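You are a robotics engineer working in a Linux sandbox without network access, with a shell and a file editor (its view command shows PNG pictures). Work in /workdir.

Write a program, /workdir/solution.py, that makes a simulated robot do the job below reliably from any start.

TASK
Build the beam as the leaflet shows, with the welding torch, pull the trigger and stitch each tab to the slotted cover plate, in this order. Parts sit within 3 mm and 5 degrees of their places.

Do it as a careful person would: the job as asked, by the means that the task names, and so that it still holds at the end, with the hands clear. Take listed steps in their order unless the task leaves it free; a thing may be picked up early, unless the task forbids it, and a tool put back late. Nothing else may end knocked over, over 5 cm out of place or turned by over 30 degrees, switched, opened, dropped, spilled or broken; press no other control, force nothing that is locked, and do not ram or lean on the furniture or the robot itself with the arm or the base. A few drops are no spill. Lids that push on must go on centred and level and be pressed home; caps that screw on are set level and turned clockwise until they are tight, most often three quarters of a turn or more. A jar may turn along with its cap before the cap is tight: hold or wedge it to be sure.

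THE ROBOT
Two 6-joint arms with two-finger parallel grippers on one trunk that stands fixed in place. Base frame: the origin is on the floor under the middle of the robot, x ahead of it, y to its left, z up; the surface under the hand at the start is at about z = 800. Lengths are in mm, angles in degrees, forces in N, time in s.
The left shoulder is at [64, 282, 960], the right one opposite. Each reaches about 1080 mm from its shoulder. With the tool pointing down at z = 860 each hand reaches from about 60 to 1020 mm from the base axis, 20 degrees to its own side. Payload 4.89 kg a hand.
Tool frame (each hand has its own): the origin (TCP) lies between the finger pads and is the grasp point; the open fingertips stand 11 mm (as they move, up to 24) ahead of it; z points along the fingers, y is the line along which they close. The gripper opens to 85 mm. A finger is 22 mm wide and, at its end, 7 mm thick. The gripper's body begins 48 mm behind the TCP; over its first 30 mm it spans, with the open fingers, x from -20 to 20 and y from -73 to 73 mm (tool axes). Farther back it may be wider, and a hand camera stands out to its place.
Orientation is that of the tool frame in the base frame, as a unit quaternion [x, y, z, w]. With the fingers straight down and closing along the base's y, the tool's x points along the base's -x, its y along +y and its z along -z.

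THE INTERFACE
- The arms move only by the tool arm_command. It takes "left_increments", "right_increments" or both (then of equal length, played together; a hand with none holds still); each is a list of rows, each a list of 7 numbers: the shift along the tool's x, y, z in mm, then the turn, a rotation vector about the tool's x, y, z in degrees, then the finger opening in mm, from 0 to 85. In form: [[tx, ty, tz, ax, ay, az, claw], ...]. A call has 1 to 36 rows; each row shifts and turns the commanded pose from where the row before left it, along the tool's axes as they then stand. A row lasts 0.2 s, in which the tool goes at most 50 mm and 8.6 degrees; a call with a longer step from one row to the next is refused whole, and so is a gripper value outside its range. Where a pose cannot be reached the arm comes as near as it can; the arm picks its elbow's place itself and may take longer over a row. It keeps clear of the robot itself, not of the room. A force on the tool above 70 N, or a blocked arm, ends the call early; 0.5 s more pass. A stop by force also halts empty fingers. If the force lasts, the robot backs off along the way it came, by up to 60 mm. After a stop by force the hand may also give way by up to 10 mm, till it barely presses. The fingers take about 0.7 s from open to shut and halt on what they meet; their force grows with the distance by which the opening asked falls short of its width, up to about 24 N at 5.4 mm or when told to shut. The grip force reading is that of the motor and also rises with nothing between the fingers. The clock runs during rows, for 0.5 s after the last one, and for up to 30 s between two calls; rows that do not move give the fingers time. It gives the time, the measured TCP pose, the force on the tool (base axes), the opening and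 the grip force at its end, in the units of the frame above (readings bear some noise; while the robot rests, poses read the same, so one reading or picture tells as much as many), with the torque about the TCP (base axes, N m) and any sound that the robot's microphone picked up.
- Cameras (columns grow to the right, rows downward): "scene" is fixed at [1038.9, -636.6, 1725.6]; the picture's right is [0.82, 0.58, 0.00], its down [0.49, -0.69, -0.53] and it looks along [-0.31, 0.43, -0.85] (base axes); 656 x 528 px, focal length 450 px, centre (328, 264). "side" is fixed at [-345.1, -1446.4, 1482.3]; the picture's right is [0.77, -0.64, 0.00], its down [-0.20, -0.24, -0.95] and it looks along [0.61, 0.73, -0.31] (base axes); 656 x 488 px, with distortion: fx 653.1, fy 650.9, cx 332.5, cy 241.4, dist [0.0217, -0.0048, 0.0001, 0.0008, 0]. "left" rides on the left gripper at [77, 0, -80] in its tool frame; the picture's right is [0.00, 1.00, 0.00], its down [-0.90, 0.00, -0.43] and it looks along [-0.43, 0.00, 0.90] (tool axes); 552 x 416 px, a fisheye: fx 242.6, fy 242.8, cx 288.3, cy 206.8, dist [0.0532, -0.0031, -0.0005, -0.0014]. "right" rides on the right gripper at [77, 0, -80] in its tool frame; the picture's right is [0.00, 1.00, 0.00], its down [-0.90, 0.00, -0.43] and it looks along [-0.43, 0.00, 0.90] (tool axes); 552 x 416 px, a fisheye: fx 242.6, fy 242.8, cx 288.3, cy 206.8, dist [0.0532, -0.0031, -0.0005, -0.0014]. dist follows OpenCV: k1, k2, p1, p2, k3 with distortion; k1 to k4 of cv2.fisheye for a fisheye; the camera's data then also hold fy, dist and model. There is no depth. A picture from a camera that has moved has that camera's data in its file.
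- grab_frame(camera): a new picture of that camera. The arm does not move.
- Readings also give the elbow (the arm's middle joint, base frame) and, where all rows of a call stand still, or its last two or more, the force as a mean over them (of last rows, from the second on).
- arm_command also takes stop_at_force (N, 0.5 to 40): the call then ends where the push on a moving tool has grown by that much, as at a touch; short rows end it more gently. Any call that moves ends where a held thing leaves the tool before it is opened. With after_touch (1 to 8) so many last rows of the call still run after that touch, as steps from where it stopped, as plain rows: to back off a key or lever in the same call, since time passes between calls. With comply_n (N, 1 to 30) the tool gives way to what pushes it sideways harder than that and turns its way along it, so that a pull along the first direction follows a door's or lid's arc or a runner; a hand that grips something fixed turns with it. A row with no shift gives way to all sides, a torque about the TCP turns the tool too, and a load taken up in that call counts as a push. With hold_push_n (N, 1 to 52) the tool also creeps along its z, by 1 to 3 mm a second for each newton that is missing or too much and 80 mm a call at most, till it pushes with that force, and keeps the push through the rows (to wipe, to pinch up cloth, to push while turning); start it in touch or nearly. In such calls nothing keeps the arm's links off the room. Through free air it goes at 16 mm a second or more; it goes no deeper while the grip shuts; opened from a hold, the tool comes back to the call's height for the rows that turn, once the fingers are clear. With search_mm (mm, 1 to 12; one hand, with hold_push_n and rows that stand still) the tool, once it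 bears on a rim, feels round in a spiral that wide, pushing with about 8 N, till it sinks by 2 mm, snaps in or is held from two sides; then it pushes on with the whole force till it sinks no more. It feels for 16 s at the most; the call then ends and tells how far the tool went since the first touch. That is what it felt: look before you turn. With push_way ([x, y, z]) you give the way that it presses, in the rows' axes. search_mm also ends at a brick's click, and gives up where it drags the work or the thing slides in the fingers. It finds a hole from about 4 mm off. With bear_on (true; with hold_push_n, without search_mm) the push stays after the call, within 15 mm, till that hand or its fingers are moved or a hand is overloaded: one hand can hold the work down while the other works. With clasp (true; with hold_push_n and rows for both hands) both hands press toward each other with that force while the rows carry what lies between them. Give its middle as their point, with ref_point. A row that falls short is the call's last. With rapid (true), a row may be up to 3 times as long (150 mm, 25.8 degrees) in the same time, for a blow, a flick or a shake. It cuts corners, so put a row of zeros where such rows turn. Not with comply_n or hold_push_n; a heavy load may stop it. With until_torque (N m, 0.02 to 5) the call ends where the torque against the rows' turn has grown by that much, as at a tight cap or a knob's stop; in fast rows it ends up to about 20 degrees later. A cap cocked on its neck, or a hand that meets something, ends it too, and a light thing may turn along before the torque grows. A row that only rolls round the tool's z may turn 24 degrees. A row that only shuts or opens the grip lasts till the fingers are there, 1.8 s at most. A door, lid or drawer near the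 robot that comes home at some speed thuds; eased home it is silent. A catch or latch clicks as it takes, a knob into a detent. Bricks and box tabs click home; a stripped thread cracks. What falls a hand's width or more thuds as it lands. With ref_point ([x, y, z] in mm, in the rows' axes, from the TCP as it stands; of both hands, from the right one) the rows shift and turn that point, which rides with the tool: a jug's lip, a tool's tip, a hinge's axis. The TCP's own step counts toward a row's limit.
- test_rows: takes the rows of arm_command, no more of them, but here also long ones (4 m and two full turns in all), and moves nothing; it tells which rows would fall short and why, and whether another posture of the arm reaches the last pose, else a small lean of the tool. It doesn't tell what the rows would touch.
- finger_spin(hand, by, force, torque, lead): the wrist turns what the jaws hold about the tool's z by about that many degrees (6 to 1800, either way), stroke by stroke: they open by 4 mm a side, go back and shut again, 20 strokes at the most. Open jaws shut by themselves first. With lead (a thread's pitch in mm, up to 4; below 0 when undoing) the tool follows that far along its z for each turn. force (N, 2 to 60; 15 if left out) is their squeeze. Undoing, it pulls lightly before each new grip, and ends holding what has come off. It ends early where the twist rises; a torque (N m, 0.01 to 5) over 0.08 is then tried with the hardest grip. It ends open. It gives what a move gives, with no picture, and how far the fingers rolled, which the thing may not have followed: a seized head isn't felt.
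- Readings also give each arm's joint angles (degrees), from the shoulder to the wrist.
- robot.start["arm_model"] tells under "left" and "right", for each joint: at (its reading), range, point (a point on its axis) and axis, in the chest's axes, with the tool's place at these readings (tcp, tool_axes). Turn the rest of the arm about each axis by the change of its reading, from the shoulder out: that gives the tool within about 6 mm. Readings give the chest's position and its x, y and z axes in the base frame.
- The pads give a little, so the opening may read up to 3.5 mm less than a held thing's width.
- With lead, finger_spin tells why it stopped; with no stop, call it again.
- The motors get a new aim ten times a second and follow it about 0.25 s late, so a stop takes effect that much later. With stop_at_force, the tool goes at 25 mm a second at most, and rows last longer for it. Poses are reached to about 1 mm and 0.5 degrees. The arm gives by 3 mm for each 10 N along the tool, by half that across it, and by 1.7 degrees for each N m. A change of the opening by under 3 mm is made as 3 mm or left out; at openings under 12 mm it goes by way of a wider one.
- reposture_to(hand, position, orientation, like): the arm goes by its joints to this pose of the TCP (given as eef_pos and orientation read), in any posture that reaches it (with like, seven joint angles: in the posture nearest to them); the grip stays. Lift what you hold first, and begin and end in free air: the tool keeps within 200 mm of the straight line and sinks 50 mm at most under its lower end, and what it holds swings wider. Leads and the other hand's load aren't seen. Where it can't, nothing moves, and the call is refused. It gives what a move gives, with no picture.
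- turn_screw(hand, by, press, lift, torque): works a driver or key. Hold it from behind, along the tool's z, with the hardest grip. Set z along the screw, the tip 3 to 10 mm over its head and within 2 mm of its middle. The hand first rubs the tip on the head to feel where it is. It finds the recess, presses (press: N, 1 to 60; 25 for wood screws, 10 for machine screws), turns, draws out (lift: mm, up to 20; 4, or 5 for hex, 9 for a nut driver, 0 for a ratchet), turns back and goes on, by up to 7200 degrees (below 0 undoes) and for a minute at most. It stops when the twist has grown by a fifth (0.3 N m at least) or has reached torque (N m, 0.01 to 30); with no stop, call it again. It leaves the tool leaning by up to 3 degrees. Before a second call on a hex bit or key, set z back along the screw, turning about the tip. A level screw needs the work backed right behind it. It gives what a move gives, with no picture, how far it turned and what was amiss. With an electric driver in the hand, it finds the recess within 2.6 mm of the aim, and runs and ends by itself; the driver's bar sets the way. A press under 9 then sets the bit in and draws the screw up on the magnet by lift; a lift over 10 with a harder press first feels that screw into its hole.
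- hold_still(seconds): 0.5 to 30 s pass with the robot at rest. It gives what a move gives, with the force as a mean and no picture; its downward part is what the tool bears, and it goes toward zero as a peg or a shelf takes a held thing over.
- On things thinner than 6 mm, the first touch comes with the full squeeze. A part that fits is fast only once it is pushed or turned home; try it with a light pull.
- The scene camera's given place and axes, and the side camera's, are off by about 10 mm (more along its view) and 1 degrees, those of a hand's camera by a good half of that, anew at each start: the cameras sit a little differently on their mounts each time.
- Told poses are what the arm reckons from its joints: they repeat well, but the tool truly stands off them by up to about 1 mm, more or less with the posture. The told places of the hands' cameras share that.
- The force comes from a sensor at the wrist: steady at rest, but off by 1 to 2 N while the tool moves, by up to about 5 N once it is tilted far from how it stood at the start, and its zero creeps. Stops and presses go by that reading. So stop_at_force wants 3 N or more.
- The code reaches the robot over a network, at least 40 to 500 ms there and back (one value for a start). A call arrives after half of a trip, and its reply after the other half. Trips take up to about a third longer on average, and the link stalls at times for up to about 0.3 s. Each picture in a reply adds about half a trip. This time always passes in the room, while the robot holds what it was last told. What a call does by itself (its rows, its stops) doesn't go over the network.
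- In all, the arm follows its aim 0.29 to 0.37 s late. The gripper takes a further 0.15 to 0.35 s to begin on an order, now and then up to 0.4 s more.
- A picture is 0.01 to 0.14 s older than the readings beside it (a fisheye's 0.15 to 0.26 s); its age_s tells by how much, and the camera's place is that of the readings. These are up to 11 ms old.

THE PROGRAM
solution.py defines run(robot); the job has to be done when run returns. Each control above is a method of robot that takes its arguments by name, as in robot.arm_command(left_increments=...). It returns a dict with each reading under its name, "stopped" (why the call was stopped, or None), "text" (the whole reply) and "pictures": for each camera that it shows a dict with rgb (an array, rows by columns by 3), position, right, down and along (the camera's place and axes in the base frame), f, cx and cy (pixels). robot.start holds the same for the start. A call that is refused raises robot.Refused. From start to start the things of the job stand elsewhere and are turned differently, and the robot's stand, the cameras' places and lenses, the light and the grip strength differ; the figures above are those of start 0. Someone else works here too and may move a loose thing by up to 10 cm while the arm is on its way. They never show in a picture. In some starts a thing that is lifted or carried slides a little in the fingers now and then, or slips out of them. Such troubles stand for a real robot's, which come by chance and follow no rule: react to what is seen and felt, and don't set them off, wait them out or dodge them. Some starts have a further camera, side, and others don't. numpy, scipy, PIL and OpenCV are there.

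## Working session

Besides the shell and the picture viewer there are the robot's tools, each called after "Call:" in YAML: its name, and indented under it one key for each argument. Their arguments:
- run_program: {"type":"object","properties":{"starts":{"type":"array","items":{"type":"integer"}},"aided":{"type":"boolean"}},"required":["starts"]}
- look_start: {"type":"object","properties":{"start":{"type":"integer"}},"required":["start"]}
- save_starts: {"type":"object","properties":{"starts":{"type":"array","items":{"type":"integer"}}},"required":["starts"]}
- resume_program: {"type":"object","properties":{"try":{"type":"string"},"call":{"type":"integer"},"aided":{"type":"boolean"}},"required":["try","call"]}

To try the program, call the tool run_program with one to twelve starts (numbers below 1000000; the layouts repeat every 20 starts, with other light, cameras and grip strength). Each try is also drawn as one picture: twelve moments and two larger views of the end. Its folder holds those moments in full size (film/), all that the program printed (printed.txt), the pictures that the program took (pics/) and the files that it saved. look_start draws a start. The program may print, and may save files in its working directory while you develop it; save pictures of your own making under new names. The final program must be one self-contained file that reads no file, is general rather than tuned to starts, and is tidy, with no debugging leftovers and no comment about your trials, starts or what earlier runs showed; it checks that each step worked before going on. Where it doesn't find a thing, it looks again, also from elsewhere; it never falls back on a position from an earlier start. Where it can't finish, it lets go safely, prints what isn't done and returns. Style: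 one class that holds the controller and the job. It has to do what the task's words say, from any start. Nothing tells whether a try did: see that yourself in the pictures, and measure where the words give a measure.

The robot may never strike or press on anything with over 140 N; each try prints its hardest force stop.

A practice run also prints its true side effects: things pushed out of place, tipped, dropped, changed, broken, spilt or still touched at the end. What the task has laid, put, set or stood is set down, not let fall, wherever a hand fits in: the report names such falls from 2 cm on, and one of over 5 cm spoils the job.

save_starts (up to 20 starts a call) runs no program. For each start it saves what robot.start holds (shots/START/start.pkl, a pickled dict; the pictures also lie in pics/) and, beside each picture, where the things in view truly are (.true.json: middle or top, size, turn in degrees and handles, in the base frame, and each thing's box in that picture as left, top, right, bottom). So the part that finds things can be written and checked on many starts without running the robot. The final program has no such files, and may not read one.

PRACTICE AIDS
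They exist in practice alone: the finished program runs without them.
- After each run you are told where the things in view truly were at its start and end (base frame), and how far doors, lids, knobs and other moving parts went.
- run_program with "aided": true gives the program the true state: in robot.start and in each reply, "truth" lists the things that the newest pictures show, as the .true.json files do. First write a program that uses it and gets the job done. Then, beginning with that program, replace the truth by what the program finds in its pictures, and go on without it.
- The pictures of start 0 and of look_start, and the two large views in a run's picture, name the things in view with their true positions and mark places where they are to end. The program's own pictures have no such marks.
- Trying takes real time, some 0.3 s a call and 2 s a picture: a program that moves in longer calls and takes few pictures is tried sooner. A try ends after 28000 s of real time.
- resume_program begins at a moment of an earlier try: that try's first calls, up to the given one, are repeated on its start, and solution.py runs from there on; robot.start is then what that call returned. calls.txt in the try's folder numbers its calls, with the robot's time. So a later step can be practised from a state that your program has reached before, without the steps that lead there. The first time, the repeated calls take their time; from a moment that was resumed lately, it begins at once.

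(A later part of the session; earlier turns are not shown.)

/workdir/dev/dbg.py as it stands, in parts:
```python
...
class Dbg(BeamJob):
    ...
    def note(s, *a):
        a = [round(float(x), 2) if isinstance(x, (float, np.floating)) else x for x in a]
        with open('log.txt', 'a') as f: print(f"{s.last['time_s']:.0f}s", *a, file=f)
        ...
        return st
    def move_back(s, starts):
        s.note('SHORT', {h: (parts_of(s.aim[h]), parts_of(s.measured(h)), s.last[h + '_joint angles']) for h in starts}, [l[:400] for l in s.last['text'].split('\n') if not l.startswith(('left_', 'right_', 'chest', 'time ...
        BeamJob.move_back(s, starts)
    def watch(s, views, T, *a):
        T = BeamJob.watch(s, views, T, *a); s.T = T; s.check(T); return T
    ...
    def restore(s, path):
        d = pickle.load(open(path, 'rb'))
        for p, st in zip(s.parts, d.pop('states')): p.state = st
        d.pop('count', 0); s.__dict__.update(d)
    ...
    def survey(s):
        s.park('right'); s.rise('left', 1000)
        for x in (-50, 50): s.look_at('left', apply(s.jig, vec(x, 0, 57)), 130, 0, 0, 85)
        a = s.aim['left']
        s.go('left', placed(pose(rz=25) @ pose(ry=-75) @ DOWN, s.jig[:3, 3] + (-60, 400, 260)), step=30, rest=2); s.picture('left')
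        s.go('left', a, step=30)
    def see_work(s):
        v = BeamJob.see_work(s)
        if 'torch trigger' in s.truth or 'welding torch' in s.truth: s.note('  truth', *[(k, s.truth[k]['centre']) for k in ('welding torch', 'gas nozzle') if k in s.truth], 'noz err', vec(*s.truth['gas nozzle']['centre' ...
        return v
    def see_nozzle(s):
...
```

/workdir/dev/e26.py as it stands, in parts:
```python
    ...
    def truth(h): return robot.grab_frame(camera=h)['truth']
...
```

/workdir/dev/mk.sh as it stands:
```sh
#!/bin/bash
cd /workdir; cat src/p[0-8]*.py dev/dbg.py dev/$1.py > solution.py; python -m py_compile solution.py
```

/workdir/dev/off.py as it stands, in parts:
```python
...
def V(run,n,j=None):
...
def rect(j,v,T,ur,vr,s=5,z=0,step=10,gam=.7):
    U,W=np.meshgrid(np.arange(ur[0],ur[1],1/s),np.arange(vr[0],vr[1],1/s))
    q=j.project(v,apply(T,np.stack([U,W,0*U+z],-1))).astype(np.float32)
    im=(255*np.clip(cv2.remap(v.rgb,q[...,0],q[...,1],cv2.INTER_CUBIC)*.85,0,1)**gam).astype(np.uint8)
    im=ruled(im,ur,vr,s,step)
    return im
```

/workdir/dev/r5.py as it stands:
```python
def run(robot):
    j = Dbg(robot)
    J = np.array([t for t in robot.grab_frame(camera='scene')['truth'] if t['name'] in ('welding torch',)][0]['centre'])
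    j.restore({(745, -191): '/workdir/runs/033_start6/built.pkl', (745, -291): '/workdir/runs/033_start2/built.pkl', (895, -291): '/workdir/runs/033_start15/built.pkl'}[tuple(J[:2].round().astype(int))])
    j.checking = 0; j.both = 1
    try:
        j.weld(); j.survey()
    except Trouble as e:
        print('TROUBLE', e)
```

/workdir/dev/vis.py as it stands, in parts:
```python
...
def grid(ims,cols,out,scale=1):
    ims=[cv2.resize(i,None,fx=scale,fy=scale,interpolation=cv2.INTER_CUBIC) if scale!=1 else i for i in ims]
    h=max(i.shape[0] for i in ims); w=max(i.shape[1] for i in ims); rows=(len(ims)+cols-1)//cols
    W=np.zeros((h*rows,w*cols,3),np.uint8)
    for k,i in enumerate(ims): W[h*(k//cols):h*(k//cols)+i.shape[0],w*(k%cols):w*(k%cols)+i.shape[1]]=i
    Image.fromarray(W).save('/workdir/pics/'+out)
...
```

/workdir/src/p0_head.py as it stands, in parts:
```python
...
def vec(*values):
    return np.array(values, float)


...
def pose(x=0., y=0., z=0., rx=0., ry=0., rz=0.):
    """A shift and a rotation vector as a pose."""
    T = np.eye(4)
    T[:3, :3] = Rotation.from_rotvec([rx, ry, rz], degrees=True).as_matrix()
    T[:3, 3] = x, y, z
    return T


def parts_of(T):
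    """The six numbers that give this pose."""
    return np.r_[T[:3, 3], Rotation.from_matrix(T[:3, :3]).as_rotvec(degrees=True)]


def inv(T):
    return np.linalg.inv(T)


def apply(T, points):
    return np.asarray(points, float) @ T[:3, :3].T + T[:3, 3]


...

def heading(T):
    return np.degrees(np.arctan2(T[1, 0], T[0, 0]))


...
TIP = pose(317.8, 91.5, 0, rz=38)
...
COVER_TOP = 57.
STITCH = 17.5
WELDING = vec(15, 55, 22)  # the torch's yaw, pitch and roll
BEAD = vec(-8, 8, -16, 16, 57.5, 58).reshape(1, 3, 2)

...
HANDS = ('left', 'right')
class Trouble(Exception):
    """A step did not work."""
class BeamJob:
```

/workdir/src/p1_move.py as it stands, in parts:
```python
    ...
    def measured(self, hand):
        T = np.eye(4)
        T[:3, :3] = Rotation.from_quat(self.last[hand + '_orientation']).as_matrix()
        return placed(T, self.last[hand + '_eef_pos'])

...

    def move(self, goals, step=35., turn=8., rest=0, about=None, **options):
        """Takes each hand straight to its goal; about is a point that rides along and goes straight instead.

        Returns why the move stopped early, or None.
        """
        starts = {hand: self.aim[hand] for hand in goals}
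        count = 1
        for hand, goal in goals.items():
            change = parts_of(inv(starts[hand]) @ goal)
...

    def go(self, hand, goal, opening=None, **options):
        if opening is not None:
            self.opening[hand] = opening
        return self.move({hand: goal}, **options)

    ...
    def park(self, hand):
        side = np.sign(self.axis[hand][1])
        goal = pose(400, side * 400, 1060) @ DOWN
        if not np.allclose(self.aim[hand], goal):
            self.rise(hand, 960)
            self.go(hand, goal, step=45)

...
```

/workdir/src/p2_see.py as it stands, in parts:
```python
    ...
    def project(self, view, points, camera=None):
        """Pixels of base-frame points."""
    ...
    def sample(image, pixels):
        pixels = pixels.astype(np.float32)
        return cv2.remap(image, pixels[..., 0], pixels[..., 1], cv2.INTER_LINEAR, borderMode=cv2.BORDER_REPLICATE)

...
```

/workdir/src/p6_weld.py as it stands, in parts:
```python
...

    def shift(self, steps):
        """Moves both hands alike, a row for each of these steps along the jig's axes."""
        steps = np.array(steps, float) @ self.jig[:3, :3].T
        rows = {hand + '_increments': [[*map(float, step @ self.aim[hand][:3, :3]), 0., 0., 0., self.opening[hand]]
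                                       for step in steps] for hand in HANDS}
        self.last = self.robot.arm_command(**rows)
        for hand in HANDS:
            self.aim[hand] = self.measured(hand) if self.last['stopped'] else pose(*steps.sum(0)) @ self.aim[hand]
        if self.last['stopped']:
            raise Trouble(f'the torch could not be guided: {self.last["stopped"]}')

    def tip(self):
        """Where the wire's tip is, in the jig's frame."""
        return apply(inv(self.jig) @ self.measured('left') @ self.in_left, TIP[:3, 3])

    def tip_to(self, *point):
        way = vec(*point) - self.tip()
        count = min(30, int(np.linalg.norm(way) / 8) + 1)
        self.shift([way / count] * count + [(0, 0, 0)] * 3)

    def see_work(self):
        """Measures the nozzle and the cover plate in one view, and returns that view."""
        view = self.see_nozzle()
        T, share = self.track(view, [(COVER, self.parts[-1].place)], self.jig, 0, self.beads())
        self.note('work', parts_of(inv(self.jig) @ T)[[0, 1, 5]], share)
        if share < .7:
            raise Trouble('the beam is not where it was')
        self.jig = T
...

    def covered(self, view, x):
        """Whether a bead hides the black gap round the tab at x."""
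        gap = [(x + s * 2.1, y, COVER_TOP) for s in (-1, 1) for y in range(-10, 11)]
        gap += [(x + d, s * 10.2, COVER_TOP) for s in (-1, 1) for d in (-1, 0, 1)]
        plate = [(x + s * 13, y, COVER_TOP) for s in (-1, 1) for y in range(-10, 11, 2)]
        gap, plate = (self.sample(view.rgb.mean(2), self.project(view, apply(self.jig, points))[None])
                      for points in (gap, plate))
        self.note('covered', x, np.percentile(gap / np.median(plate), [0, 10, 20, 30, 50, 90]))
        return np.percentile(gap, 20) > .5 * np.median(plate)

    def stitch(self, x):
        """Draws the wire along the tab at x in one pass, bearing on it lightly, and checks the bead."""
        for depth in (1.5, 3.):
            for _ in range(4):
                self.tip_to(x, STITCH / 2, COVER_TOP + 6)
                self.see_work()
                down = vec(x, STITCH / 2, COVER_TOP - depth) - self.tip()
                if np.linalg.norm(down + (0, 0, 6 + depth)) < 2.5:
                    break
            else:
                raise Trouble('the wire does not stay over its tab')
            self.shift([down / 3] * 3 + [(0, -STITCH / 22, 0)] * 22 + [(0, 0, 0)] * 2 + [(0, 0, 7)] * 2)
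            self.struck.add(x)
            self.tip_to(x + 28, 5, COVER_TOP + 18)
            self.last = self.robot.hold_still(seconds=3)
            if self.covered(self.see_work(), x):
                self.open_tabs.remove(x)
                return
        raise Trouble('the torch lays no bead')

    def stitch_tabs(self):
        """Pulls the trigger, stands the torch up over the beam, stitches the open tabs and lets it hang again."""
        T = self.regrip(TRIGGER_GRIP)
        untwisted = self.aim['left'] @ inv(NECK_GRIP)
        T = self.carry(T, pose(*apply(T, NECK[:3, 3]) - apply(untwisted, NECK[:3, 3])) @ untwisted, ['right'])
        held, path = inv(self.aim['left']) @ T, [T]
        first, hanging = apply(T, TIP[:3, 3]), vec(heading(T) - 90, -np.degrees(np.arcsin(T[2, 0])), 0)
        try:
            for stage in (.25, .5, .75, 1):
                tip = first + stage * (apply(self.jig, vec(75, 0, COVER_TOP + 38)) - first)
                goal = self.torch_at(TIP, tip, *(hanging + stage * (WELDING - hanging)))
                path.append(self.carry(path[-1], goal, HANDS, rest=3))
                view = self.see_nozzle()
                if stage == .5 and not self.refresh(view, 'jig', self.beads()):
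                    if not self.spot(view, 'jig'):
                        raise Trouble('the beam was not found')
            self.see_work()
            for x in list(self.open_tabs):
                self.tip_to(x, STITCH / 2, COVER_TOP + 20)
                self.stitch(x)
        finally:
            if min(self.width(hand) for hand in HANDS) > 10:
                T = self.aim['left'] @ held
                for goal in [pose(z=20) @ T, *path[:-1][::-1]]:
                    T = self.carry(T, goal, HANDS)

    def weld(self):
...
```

View /workdir/pics/a.png

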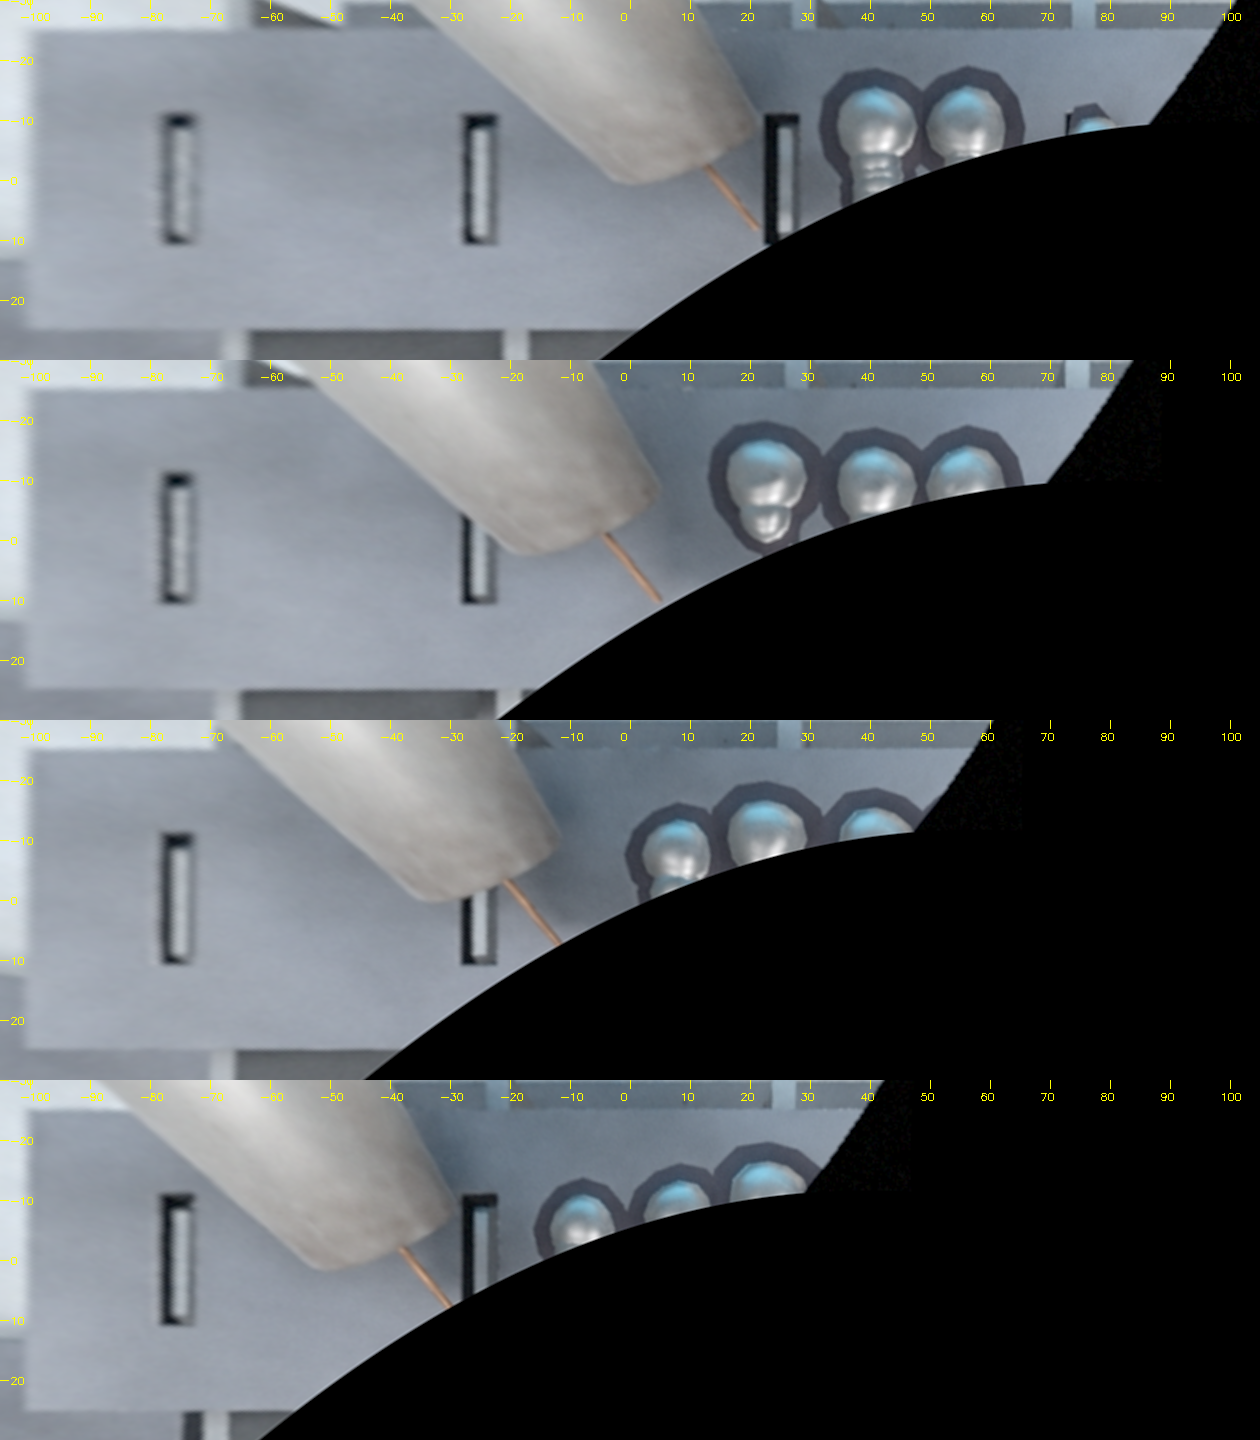

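```bash
cd /workdir; cat > dev/r8.py <<'E'
class X(Dbg):
    def stitch(j, x):
        if not j.open_tabs: return
        def one(x, touch, hover):
            j.tip_to(x, STITCH / 2, COVER_TOP + 20)
            for _ in range(2):
                j.tip_to(x, STITCH / 2, COVER_TOP + 9); j.see_nozzle()
            a = j.tip(); n = j.truth.get('gas nozzle')
            err = n and vec(*n['centre']) - apply(j.measured('left') @ j.in_left @ TIP, (-31.5, 0, 0))
            low = -.5 if touch else hover
            down = vec(x, STITCH / 2, COVER_TOP + low) - a
            j.shift([down * .4, down * .4, down * .2, (0, 0, 0)] + [(0, -STITCH / 22, hover - low)] + [(0, -STITCH / 22, 0)] * 21 + [(0, 0, (14 - hover) / 2)] * 2 + [(0, 0, 0)] * 3)
            j.see_nozzle(); c = j.tip()
            print(x, touch, hover, 'before', a, 'after', c - (x, -STITCH / 2, COVER_TOP + 14), 'noz err', err, 'elev', np.degrees(np.arcsin(-(j.measured('left') @ j.in_left @ TIP)[2, 0])).round(1))
        for a in ((92, 0, 4), (75, 0, 1.5), (58, 0, 3), (42, 0, 2), (25, 1, 1.5), (8, 0, 1), (-8, 1, 5), (-25, 1, 2.5), (-42, 1, 4), (-58, 1, 3), (-75, 0, 2.5), (-92, 1, 2)):
            one(*a)
        j.open_tabs.clear()
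def run(robot):
    j = X(robot)
    J = np.array([t for t in robot.grab_frame(camera='scene')['truth'] if t['name'] in ('welding torch',)][0]['centre'])
    j.restore({(745, -191): '/workdir/runs/033_start6/built.pkl', (745, -291): '/workdir/runs/033_start2/built.pkl', (895, -291): '/workdir/runs/033_start15/built.pkl'}[tuple(J[:2].round().astype(int))])
    try:
        j.weld(); j.survey()
    except Trouble as e:
        print('TROUBLE', e)
E
dev/mk.sh r8
```

```text
(no output)
```

Call:
resume_program:
  try: "033_start6"
  call: 210
  aided: true

```text
start 6: the program ran to its end; ended at 823 s after 153 calls; force stops 0; side effects: none; picture: runs/045_start6/film.png
truly, at the start (base frame, mm): long notched rail middle [615.0, 347.0, 829.0], turned 0.0 degrees; long notched rail middle [615.0, 307.0, 829.0], turned 0.0 degrees; short cross rib middle [534.0, 237.0, 831.0], turned -90.0 degrees; short cross rib middle [588.0, 237.0, 831.0], turned -90.0 degrees; short cross rib middle [642.0, 237.0, 831.0], turned -90.0 degrees; short cross rib middle [696.0, 237.0, 831.0], turned -90.0 degrees; slotted cover plate middle [615.0, 141.0, 827.0], turned 0.0 degrees; welding torch middle [745.0, -191.0, 814.0], turned -144.0 degrees; beam jig middle [585.0, -35.0, 813.0], turned -90.0 degrees; trigger mode dial middle [730.0, 545.0, 1068.0], turned to 0.0 degrees (shut 0.0, open 70.0); steel test coupon middle [550.0, -235.0, 803.0], turned -86.0 degrees; steel test coupon middle [658.0, -241.0, 803.0], turned -109.0 degrees; gas nozzle middle [720.0, -17.0, 813.0], turned -144.0 degrees; gas test button middle [733.0, 612.0, 985.0], slid to -0.0 (shut 0.0, open 4.0); torch trigger middle [761.0, -268.0, 815.0], slid to -0.0 (shut 0.0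, open 4.0); welding magnet middle [555.0, 426.0, 808.0], turned 10.0 degrees
truly, at the end (base frame, mm): long notched rail middle [565.0, -36.0, 832.0], turned -90.0 degrees; long notched rail middle [605.0, -36.0, 832.0], turned -90.0 degrees; short cross rib middle [585.0, -111.0, 834.0], turned 1.0 degrees; short cross rib middle [585.0, -61.0, 834.0], turned 0.0 degrees; short cross rib middle [584.0, -11.0, 834.0], turned 0.0 degrees; short cross rib middle [584.0, 39.0, 834.0], turned 0.0 degrees; slotted cover plate middle [585.0, -36.0, 854.0], turned -90.0 degrees; welding torch middle [625.0, -121.0, 997.0], turned -127.0 degrees; torch trigger middle [662.0, -189.0, 986.0], slid to -0.0 (shut 0.0, open 4.0); gas nozzle middle [551.0, 37.0, 1023.0], turned -127.0 degrees; steel test coupon middle [658.0, -241.0, 803.0], turned -109.0 degrees; beam jig middle [585.0, -35.0, 813.0], turned -90.0 degrees; steel test coupon middle [550.0, -235.0, 803.0], turned -86.0 degrees; flat steel plate middle [873.0, -168.0, 803.0], turned -92.0 degrees; pliers middle [632.0, -462.0, 808.0], turned -82.0 degrees; beam parts board middle [615.0, 235.0, 812.0], turned -90.0 degrees
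truly, parts that move: trigger mode dial turns from 0 (shut) to 70 (open) degrees: 0 at the start, 0 to 0 on the way, 0 at the end; gas test button slides from 0 (shut) to 4 (open) mm: -0 at the start, -0 to -0 on the way, -0 at the end; torch trigger slides from 0 (shut) to 4 (open) mm: -0 at the start, -0 to 4.1 on the way, -0 at the end
92 0 4 before [92.47  7.98 65.45] after [0.35 1.05 1.63] noz err [ 0.2  -0.9  -0.34] elev 46.0
75 0 1.5 before [75.25  8.82 65.8 ] after [ 0.5  -0.14  0.64] noz err [ 0.65 -1.43 -0.33] elev 46.0
58 0 3 before [57.82  8.82 65.97] after [ 0.27 -0.15  0.79] noz err [ 0.46 -2.04 -0.41] elev 45.5
42 0 2 before [41.92  8.72 65.96] after [0.39 0.39 1.  ] noz err [ 0.24 -1.38 -0.4 ] elev 45.6
25 1 1.5 before [24.77  8.9  65.88] after [ 1.43 -0.53  1.04] noz err [ 0.14 -1.24 -0.14] elev 45.0
8 0 1 before [ 8.31  8.3  65.79] after [-0.27  0.53  0.96] noz err [ 0.4  -1.58  0.08] elev 44.6
-8 1 5 before [-8.41  8.6  65.62] after [0.8  0.11 1.12] noz err [ 0.44 -1.97 -0.6 ] elev 44.2
-25 1 2.5 before [-25.23   8.7   65.97] after [ 0.27 -0.13  0.5 ] noz err [ 0.44 -1.16 -0.92] elev 44.3
-42 1 4 before [-41.83   8.95  65.59] after [0.34 0.68 2.27] noz err [ 0.52 -1.55 -0.44] elev 43.5
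-58 1 3 before [-57.31   9.69  66.62] after [0.09 0.14 0.79] noz err [ 1.02 -1.22 -0.34] elev 43.5
-75 0 2.5 before [-74.75   8.43  65.12] after [-0.32  0.21  1.26] noz err [ 0.63 -0.79  0.22] elev 42.8
-92 1 2 before [-91.81   9.14  66.17] after [ 0.67 -0.3   0.77] noz err [ 0.07 -1.75  0.37] elev 42.5
Stitching was broken off: a pose is out of reach.
TROUBLE a pose is out of reach
```

```bash
cd /workdir; grep -n "SHORT" -B6 -A12 runs/045_start6/log.txt | cut -c1-900
```

```text
106-744s pic 48 left one see_nozzle see_nozzle
107-744s wire [ 1.16 -0.65  2.49 -1.5  -7.79  1.76] 0.93 elev 43.09 [-7.6, 15.5, -9.6] [8.9, -15.4, 0.5] -0.15 15.4 40.6
108-746s pic 49 left one see_nozzle see_nozzle
109-746s wire [ 1.19 -0.65  2.57 -1.5  -7.96  1.73] 0.94 elev 42.95 [-7.9, 15.9, -9.3] [9.5, -15.5, 0.2] -0.28 15.4 40.3
110-754s pic 50 left one see_nozzle see_nozzle
111-754s wire [ 1.26 -0.67  2.23 -1.48 -8.66  1.65] 0.93 elev 42.46 [-9.2, 17.2, -11.4] [10.1, -17.0, 1.0] -0.22 15.4 40.3
112:778s SHORT {'left': (array([ 620.52,   -4.19,  956.14,  -49.32, -168.23,   -7.93]), array([ 617.1 ,   -2.6 ,  976.4 ,  -50.31, -167.58,   -8.76]), [27.8, 33.2, 0.0, 69.9, 97.2, 94.7, -5.4]), 'right': (array([ 709.71, -183.96,  931.97,  102.13,  143.6 ,    5.9 ]), array([ 713.2 , -174.6 ,  940.6 ,  101.61,  143.95,    6.88]), [9.3, 28.6, 0.0, 85.8, 120.1, 89.3, 79.7])} ["left joints allow a turn about the tool's z of: [170.0, -180.0]", "right joints allow a turn about the tool's z of: [90.0, -250.0]"]
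113-785s pic 51 left watch_hanging see_nozzle see_nozzle
114-785s wire [  1.78  -0.56   3.87  -1.21 -20.42  -0.05] 0.9 elev -16.84 [1.1, 5.0, 1.6] [-3.5, -6.9, -8.8] -0.8 16.0 84.8
115-785s pic 52 right hand_back regrip watch_hanging
116-785s watch [-0.04 -0.08  0.18  3.88  0.42  0.06] 0.67
117-785s    ypr [ 17.07 -13.65  -9.31] H [ 704.93 -213.74  935.62] tip [ 529.01   51.65 1024.99]
118-795s MOVE None ['heard: click'] ['weld', 'hand_back', 'regrip', 'go']
119-798s pic 53 left watch_hanging see_nozzle see_nozzle
120-798s wire [  2.17  -0.58   1.55   3.01 -23.41  -1.24] 0.86 elev -19.81 [-1.1, -3.1, -5.2] [-1.2, 0.5, -0.5] -0.97 16.6 85.1
121-798s pic 54 right hand_back regrip watch_hanging
122-798s watch [  0.12  -0.24  -0.41 -12.94  -0.59   0.14] 0.84
123-798s    ypr [ 13.35 -24.03  -2.79] H [ 687.09 -207.6   893.47] tip [ 531.57   51.94 1026.96]
124-814s regrip 35.5 37.6 [-1.4, 0.6, -0.6]
125:818s SHORT {'left': (array([618.93,  -7.52, 977.42,  50.22, 163.55, -16.61]), array([614.4 ,  -9.5 , 999.2 ,  52.33, 162.69, -17.04]), [23.0, 23.8, 0.0, 85.8, 119.0, 79.5, -11.8]), 'right': (array([ 691.25, -251.07,  986.1 , -102.14, -129.7 ,  -15.61]), array([ 694.6 , -238.5 ,  988.2 , -102.93, -129.16,  -15.37]), [-2.1, 24.4, 0.0, 83.3, 102.5, 73.1, 74.2])} ["left joints allow a turn about the tool's z of: [160.0, -180.0]", "right joints allow a turn about the tool's z of: [100.0, -250.0]"]
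```

```bash
cd /workdir; cat > dev/r9.py <<'E'
def run(robot):
    j = Dbg(robot)
    def test(row, n=36, times=1):
        a = j.measured('left')
        for _ in range(times): j.last = robot.arm_command(left_increments=[[*row, 85]] * n)
        j.last = robot.arm_command(left_increments=[[0, 0, 0, 0, 0, 0, 85]] * 3)
        print(row, n, times, 'got', parts_of(inv(a) @ j.measured('left')), 'expected', vec(*row) * n * times)
    test((0, 0, 1, 0, 0, 0), 5)
    test((.04, .06, .14, 0, 0, 0)); test((.04, .06, .14, 0, 0, 0)); test((-.44, -.76, -.24, 0, 0, 0)); test((.44, .76, .24, 0, 0, 0))
    test((0, 0, 0, .04, .06, .14)); test((0, 0, 0, -.04, -.06, -.14))
    test((0, 0, 0, 0, 0, 0), 3, 20)
    test((.3, .3, .3, 0, 0, 0), 1, 20)
    print(j.last['text'])
E
dev/mk.sh r9
```

```text
(no output)
```

Call:
run_program:
  starts: [6]
  aided: true

```text
start 6: the program ran to its end; ended at 125 s after 56 calls; force stops 0; side effects: none; picture: runs/046_start6/film.png
truly, at the start (base frame, mm): long notched rail middle [615.0, 347.0, 829.0], turned 0.0 degrees; long notched rail middle [615.0, 307.0, 829.0], turned 0.0 degrees; short cross rib middle [534.0, 237.0, 831.0], turned -90.0 degrees; short cross rib middle [588.0, 237.0, 831.0], turned -90.0 degrees; short cross rib middle [642.0, 237.0, 831.0], turned -90.0 degrees; short cross rib middle [696.0, 237.0, 831.0], turned -90.0 degrees; slotted cover plate middle [615.0, 141.0, 827.0], turned 0.0 degrees; welding torch middle [745.0, -191.0, 814.0], turned -144.0 degrees; beam jig middle [585.0, -35.0, 813.0], turned -90.0 degrees; trigger mode dial middle [730.0, 545.0, 1068.0], turned to 0.0 degrees (shut 0.0, open 70.0); steel test coupon middle [550.0, -235.0, 803.0], turned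 -86.0 degrees; steel test coupon middle [658.0, -241.0, 803.0], turned -109.0 degrees; gas nozzle middle [720.0, -17.0, 813.0], turned -144.0 degrees; gas test button middle [733.0, 612.0, 985.0], slid to -0.0 (shut 0.0, open 4.0); torch trigger middle [761.0, -268.0, 815.0], slid to -0.0 (shut 0.0, open 4.0); welding magnet middle [555.0, 426.0, 808.0], turned 10.0 degrees
truly, at the end (base frame, mm): long notched rail middle [615.0, 347.0, 829.0], turned 0.0 degrees; long notched rail middle [615.0, 307.0, 829.0], turned 0.0 degrees; short cross rib middle [534.0, 237.0, 831.0], turned -90.0 degrees; short cross rib middle [588.0, 237.0, 831.0], turned -90.0 degrees; short cross rib middle [642.0, 237.0, 831.0], turned -90.0 degrees; short cross rib middle [696.0, 237.0, 831.0], turned -90.0 degrees; slotted cover plate middle [615.0, 141.0, 827.0], turned 0.0 degrees; welding torch middle [745.0, -191.0, 814.0], turned -144.0 degrees; trigger mode dial middle [730.0, 545.0, 1068.0], turned to 0.0 degrees (shut 0.0, open 70.0); beam jig middle [585.0, -35.0, 813.0], turned -90.0 degrees; steel test coupon middle [550.0, -235.0, 803.0], turned -86.0 degrees; steel test coupon middle [658.0, -241.0, 803.0], turned -109.0 degrees; gas nozzle middle [720.0, -17.0, 813.0], turned -144.0 degrees; gas test button middle [733.0, 612.0, 985.0], slid to -0.0 (shut 0.0, open 4.0); welding magnet middle [555.0, 426.0, 808.0], turned 10.0 degrees; beam parts board middle [615.0, 235.0, 812.0], turned -90.0 degrees
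truly, parts that move: trigger mode dial turns from 0 (shut) to 70 (open) degrees: 0 at the start, 0 to 0 on the way, 0 at the end; gas test button slides from 0 (shut) to 4 (open) mm: -0 at the start, -0 to -0 on the way, -0 at the end; torch trigger slides from 0 (shut) to 4 (open) mm: -0 at the start, -0 to -0 on the way, -0 at the end
(0, 0, 1, 0, 0, 0) 5 1 got [ 0.1   0.53  5.    0.   -0.    0.  ] expected [0. 0. 5. 0. 0. 0.]
(0.04, 0.06, 0.14, 0, 0, 0) 36 1 got [-0.29  3.02  3.58  0.   -0.    0.  ] expected [1.44 2.16 5.04 0.   0.   0.  ]
(0.04, 0.06, 0.14, 0, 0, 0) 36 1 got [ 0.11  3.62  3.78 -0.   -0.11  0.  ] expected [1.44 2.16 5.04 0.   0.   0.  ]
(-0.44, -0.76, -0.24, 0, 0, 0) 36 1 got [-13.93 -27.59  -7.31   0.     0.11  -0.  ] expected [-15.84 -27.36  -8.64   0.     0.     0.  ]
(0.44, 0.76, 0.24, 0, 0, 0) 36 1 got [14.01 27.89  6.83 -0.   -0.11  0.  ] expected [15.84 27.36  8.64  0.    0.    0.  ]
(0, 0, 0, 0.04, 0.06, 0.14) 36 1 got [-0.4   0.4  -0.    1.61  2.07  4.92] expected [0.   0.   0.   1.44 2.16 5.04]
(0, 0, 0, -0.04, -0.06, -0.14) 36 1 got [ 0.35 -0.64 -0.17 -1.61 -1.96 -5.04] expected [ 0.    0.    0.   -1.44 -2.16 -5.04]
(0, 0, 0, 0, 0, 0) 3 20 got [ 0.  0.  0. -0.  0.  0.] expected [0. 0. 0. 0. 0. 0.]
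(0.3, 0.3, 0.3, 0, 0, 0) 1 20 got [ 5.91  6.33  6.46 -0.    0.    0.  ] expected [6. 6. 6. 0. 0. 0.]
time_s: 125.2
left_eef_pos: [591.3, 352.1, 1128.8]
left_orientation: [0.001, 1.0, -0.003, 0.0]
left_force: [0.2, -0.4, 0.5]
left_mean force: [0.22, -0.53, 0.25]
left_torque: [0.05, 0.02, -0.01]
left_grip_width: 85.1
left_finger_force: 0.0
left_joint angles: [-7.4, 3.6, 0.0, 88.3, 91.9, 89.6, -7.5]
left_elbow: [87.0, 416.1, 1383.9]
right_eef_pos: [549.2, -111.7, 1044.1]
right_orientation: [0.0, 1.0, 0.0, 0.0]
right_force: [-0.1, -0.1, -0.2]
right_mean force: [-0.08, 0.04, -0.06]
right_torque: [0.0, -0.02, 0.0]
right_grip_width: 85.1
right_finger_force: 0.0
right_joint angles: [18.8, 11.0, 0.0, 92.4, 103.5, 90.0, 18.9]
right_elbow: [135.1, -387.1, 1377.0]
left joints allow a turn about the tool's z of: [160.0, -180.0]
chest position: [-0.0, -0.0, 960.0]
chest axes: [[1.0, 0.0, 0.0], [0.0, 1.0, 0.0], [0.0, 0.0, 1.0]]
```

```bash
cd /workdir/dev; cat > t21.py <<'E'
from off import *
run=sys.argv[1]; ims=[]
for n in [int(a) for a in sys.argv[2:]]:
    j,v=V(run,n); ims.append(rect(j,v,j.jig,(-105,105),(-25,25),5,57))
grid(ims,1,'a.png')
E
python t21.py 045 23 32 41 50 51 53
```

```text
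(no output)
```

View /workdir/pics/a.png

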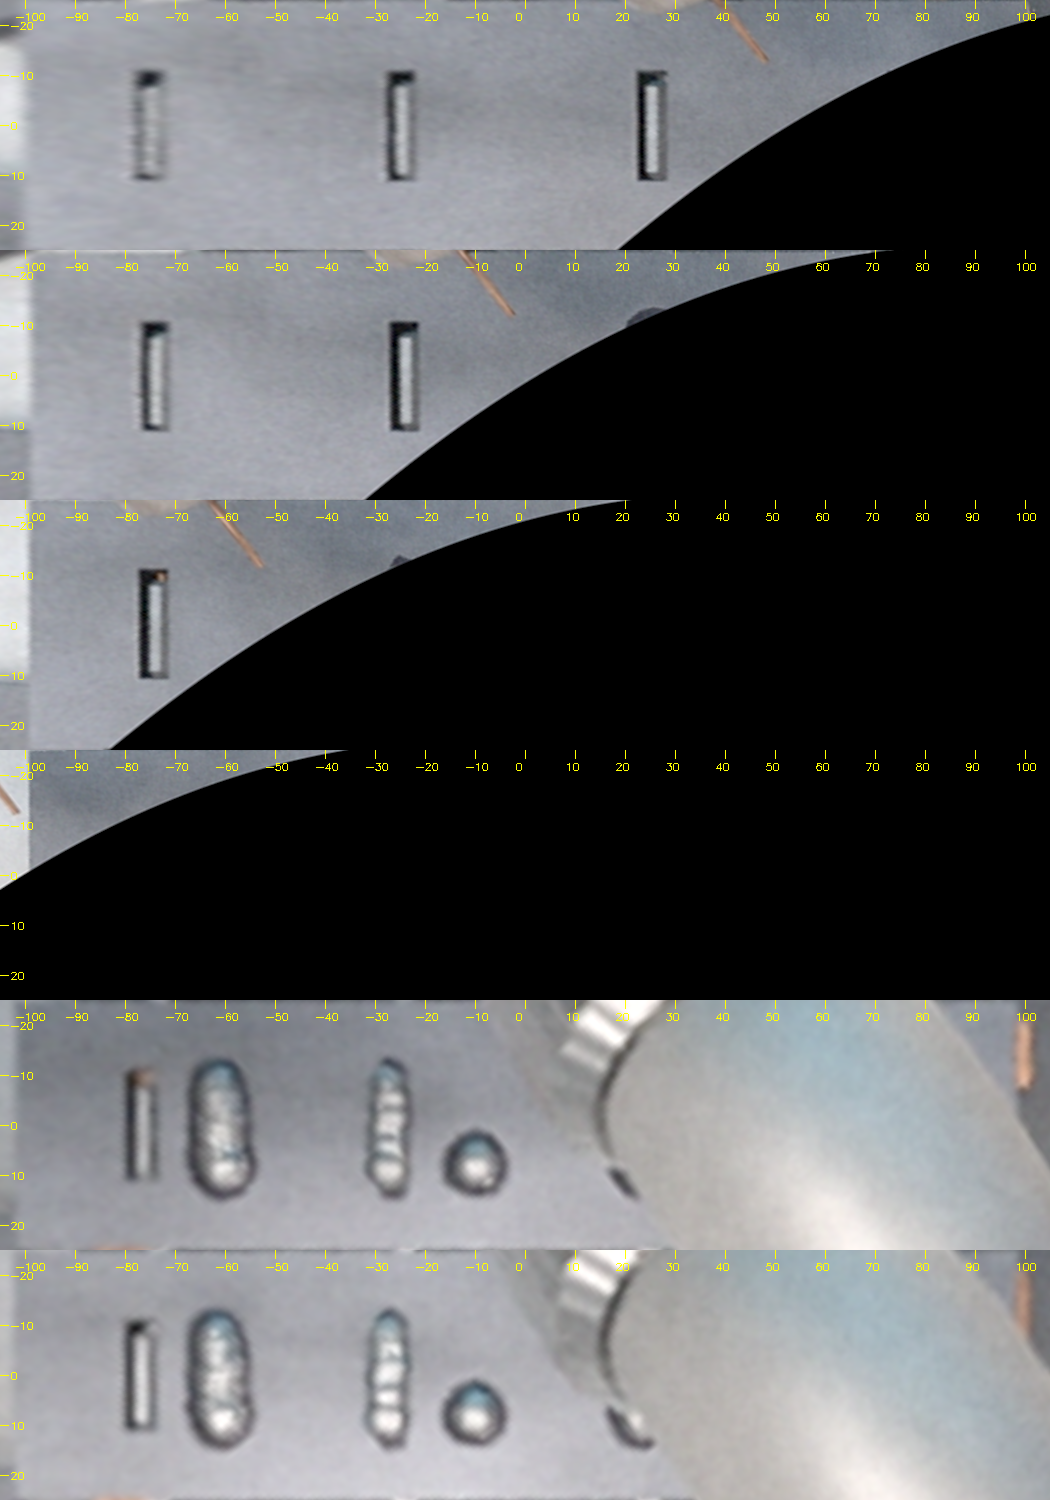

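```bash
cd /workdir; python - <<'E'
import re
p='src/p1_move.py'; s=open(p).read()
a=s.index("    def move(self, goals"); b=s.index("    def go(self, hand")
new='''    def send(self, paths, **options):
        """Plays a row to each pose of each hand's path. Returns why the robot stopped early, or None.

        The robot takes shifts to a tenth of a millimetre, so each row makes up for the rounding of the one before.
        """
        for first in range(0, max(map(len, paths.values())), 36):
            rows = {hand + '_increments': [] for hand in paths}
            for hand, path in paths.items():
                for T in path[first:first + 36]:
                    change = parts_of(inv(self.aim[hand]) @ T)
                    row = [*change[:3].round(1).tolist(), *change[3:].round(2).tolist()]
                    self.aim[hand] = self.aim[hand] @ pose(*row)
                    rows[hand + '_increments'].append([*row, float(self.opening[hand])])
            self.last = self.robot.arm_command(**rows, **options)
            if self.last['stopped']:
                self.aim.update({hand: self.measured(hand) for hand in paths})
                break
        return self.last['stopped']

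    def move(self, goals, step=35., turn=8., rest=0, about=None, **options):
        """Takes each hand straight to its goal; about is a point that rides along and goes straight instead.

        Returns why the move stopped early, or None.
        """
        starts = {hand: self.aim[hand] for hand in goals}
        lags = {hand: starts[hand][:3, 3] - self.measured(hand)[:3, 3] for hand in goals}
        count = 1
        for hand, goal in goals.items():
            change = parts_of(inv(starts[hand]) @ goal)
            angle, arm = np.linalg.norm(change[3:]), 0 if about is None else np.linalg.norm(about - goal[:3, 3])
            length = max(np.linalg.norm(change[:3]), np.radians(angle) * arm)
            count = max(count, int(np.ceil(max(length / step, angle / turn))))
        stopped = self.send({hand: [between(starts[hand], goal, min(1, (k + 1) / count), about)
                                    for k in range(count + rest)] for hand, goal in goals.items()}, **options)
        if stopped and 'on the row' in stopped:
            for hand, goal in goals.items():
                way = goal[:3, 3] - starts[hand][:3, 3]
                done = (self.measured(hand)[:3, 3] + lags[hand] - starts[hand][:3, 3]) @ way / max(way @ way, 1e-6)
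                self.aim[hand] = between(starts[hand], goal, np.clip(done, 0, 1))
        if not stopped and any(np.linalg.norm(goal[:3, 3] - self.measured(hand)[:3, 3]) > 20
                               for hand, goal in goals.items()):
            self.note('SHORT', {h: (parts_of(self.aim[h]), parts_of(self.measured(h)), self.last[h + '_joint angles']) for h in goals})
            self.send({hand: [between(self.aim[hand], self.measured(hand), k / 24) for k in range(1, 25)]
                       for hand in goals})
            raise Trouble('a pose is out of reach')
        return stopped

'''
s=s[:a]+new+s[b:]
s=s.replace("        if not np.allclose(self.aim[hand], goal):","        if not np.allclose(self.aim[hand], goal, atol=.2):")
open(p,'w').write(s)
p='src/p0_head.py'; s=open(p).read()
s=s.replace('''def heading(T):''','''def between(start, goal, share, about=None):
    """The pose at this share of the way from start to goal, on which the origin or the point about goes straight."""
    pivot = pose() if about is None else pose(*apply(inv(start), about))
    return start @ pivot @ pose(*share * parts_of(inv(start @ pivot) @ goal @ pivot)) @ inv(pivot)


def heading(T):''')
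open(p,'w').write(s)

p='src/p6_weld.py'; s=open(p).read()
a=s.index("    def shift(self"); b=s.index("    def see_work")
s=s[:a]+'''    def tip(self):
        """Where the wire's tip is, in the jig's frame."""
        return apply(inv(self.jig) @ self.measured('left') @ self.in_left, TIP[:3, 3])

    def guide(self, points):
        """Leads the wire's tip with both hands through these points of the jig's frame, a row for each."""
        shifts = (np.array(points, float) - self.tip()) @ self.jig[:3, :3].T
        stopped = self.send({hand: [pose(*shift) @ self.aim[hand] for shift in shifts] for hand in HANDS})
        if stopped:
            raise Trouble(f'the torch could not be guided: {stopped}')

    def tip_to(self, *point):
        count = int(np.linalg.norm(point - self.tip()) / 8) + 1
        self.guide([*np.linspace(self.tip(), point, count + 1)[1:], point, point, point])

'''+s[b:]
a=s.index("    def covered"); b=s.index("    def stitch_tabs")
s=s[:a]+'''    def covered(self, view, x):
        """Whether a bright bead hides the gap round the tab at x. An open gap is black, a mere scorch is brown."""
        gap = [(x + s * 2.1, y, COVER_TOP) for s in (-1, 1) for y in range(-10, 11)]
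        gap += [(x + d, s * 10.2, COVER_TOP) for s in (-1, 1) for d in (-1, 0, 1)]
        plate = [(x + s * 13, y, COVER_TOP) for s in (-1, 1) for y in range(-10, 11, 2)]
        gap, plate = (self.sample(view.rgb, self.project(view, apply(self.jig, points))[None])[0]
                      for points in (gap, plate))
        gap = gap / np.median(plate, axis=0)
        black, brown = gap.mean(1) < .35, (gap.mean(1) < .75) & (gap[:, 0] > 1.3 * gap[:, 2])
        self.note('covered', x, black.mean(), brown.mean(), np.percentile(gap.mean(1), [0, 10, 20, 30, 50, 90]))
        return np.mean(black | brown) < .25

    def stitch(self, x):
        """Strikes the arc with a touch, draws the wire along just above the tab at x, and checks the bead."""
        start, end = vec(x, STITCH / 2, COVER_TOP), vec(x, -STITCH / 2, COVER_TOP)
        up = vec(0, 0, 1)
        for depth in (1.5, 3.):
            for _ in range(4):
                self.tip_to(*start + 7 * up)
                self.see_work()
                if np.linalg.norm(start + 7 * up - self.tip()) < 2.5:
                    break
            else:
                raise Trouble('the wire does not stay over its tab')
            self.struck.add(x)
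            self.guide([start + 3 * up, start, start - depth * up, start - depth * up,
                        *np.linspace(start, end, 22)[1:] + ARC * up, end + ARC * up, end + 8 * up, end + 16 * up])
            self.tip_to(x + 28, 5, COVER_TOP + 18)
            self.last = self.robot.hold_still(seconds=3)
            if self.covered(self.see_work(), x):
                self.open_tabs.remove(x)
                return
        raise Trouble('the torch lays no bead')

'''+s[b:]
open(p,'w').write(s)
p='src/p0_head.py'; s=open(p).read()
s=s.replace("STITCH = 17.5\n","STITCH = 17.5\nARC = 1.2\n")
open(p,'w').write(s)
p='dev/dbg.py'; s=open(p).read()
a=s.index("    def move_back"); b=s.index("    def watch(s")
s=s[:a]+s[b:]
s=s.replace("        v = BeamJob.see_work(s)\n","        v = BeamJob.see_work(s); s.note('  lag', *[(s.aim[h] - s.measured(h))[:3, 3] for h in HANDS])\n")
open(p,'w').write(s)
E
sed -i 's/j.both = 1/j.both = 0/' dev/r5.py; dev/mk.sh r5; cd dev; cat > t22.py <<'E'
from off import *
for run,n,x in (('042',22,75),('042',26,25),('042',30,-25),('042',24,-25),('042',22,25)):
    j,v=V(run,n); print(run,n,j.covered(v,x))
E
python t22.py
```

```text
covered 75 0.0 0.0 [0.74 0.78 0.84 1.07 1.2  1.96]
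042 22 True
covered 25 0.0 0.4583333333333333 [0.47 0.51 0.52 0.54 0.56 1.03]
042 26 False
covered -25 0.0 0.5625 [0.39 0.44 0.46 0.48 0.5  1.05]
042 30 False
covered -25 0.22916666666666666 0.0 [0.12 0.27 0.34 0.39 0.45 0.67]
042 24 True
covered 25 0.14583333333333334 0.0 [0.12 0.29 0.5  0.53 0.58 0.84]
042 22 True
```

Call:
resume_program:
  try: "033_start2"
  call: 212
  aided: true

```text
start 2: the program ran to its end; ended at 683 s after 112 calls; force stops 0; side effects: none; picture: runs/047_start2/film.png
truly, at the start (base frame, mm): long notched rail middle [601.0, 245.0, 829.0], turned 1.0 degrees; long notched rail middle [602.0, 205.0, 829.0], turned 1.0 degrees; short cross rib middle [522.0, 134.0, 831.0], turned -89.0 degrees; short cross rib middle [576.0, 135.0, 831.0], turned -89.0 degrees; short cross rib middle [630.0, 135.0, 831.0], turned -89.0 degrees; short cross rib middle [684.0, 136.0, 831.0], turned -89.0 degrees; slotted cover plate middle [604.0, 39.0, 827.0], turned 1.0 degrees; welding torch middle [745.0, -291.0, 814.0], turned -144.0 degrees; beam parts board middle [603.0, 133.0, 812.0], turned -89.0 degrees; welding magnet middle [555.0, 326.0, 808.0], turned 10.0 degrees; trigger mode dial middle [730.0, 445.0, 1068.0], turned to 0.0 degrees (shut 0.0, open 70.0); steel test coupon middle [550.0, -335.0, 803.0], turned -86.0 degrees; beam jig middle [585.0, -135.0, 813.0], turned -90.0 degrees; steel test coupon middle [695.0, -348.0, 803.0], turned -95.0 degrees; torch trigger middle [761.0, -368.0, 815.0], slid to -0.0 (shut 0.0, open 4.0); gas nozzle middle [720.0, -117.0, 813.0], turned -144.0 degrees
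truly, at the end (base frame, mm): long notched rail middle [565.0, -135.0, 832.0], turned -90.0 degrees; long notched rail middle [605.0, -135.0, 832.0], turned -90.0 degrees; short cross rib middle [585.0, -210.0, 834.0], turned 0.0 degrees; short cross rib middle [585.0, -160.0, 835.0], turned 0.0 degrees; short cross rib middle [586.0, -110.0, 835.0], turned 0.0 degrees; short cross rib middle [586.0, -60.0, 835.0], turned 0.0 degrees; slotted cover plate middle [586.0, -135.0, 855.0], turned -90.0 degrees; welding torch middle [744.0, -291.0, 814.0], turned -144.0 degrees; beam jig middle [585.0, -135.0, 813.0], turned -90.0 degrees; gas nozzle middle [719.0, -117.0, 813.0], turned -144.0 degrees; beam parts board middle [603.0, 133.0, 812.0], turned -89.0 degrees; steel test coupon middle [550.0, -335.0, 803.0], turned -86.0 degrees; steel test coupon middle [695.0, -348.0, 803.0], turned -95.0 degrees; leaflet middle [865.0, 110.0, 933.0], turned -90.0 degrees; wire brush middle [545.0, -600.0, 820.0], turned 93.0 degrees; torch trigger middle [760.0, -367.0, 815.0], slid to -0.0 (shut 0.0, open 4.0)
truly, parts that move: trigger mode dial turns from 0 (shut) to 70 (open) degrees: 0 at the start, 0 to 0 on the way, 0 at the end; torch trigger slides from 0 (shut) to 4 (open) mm: -0 at the start, -0 to 4 on the way, -0 at the end; gas test button slides from 0 (shut) to 4 (open) mm: -0 at the start, -0 to -0 on the way, -0 at the end; current dial turns from 0 (shut) to 200 (open) degrees: 100 at the start, 100 to 100 on the way, 100 at the end
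```

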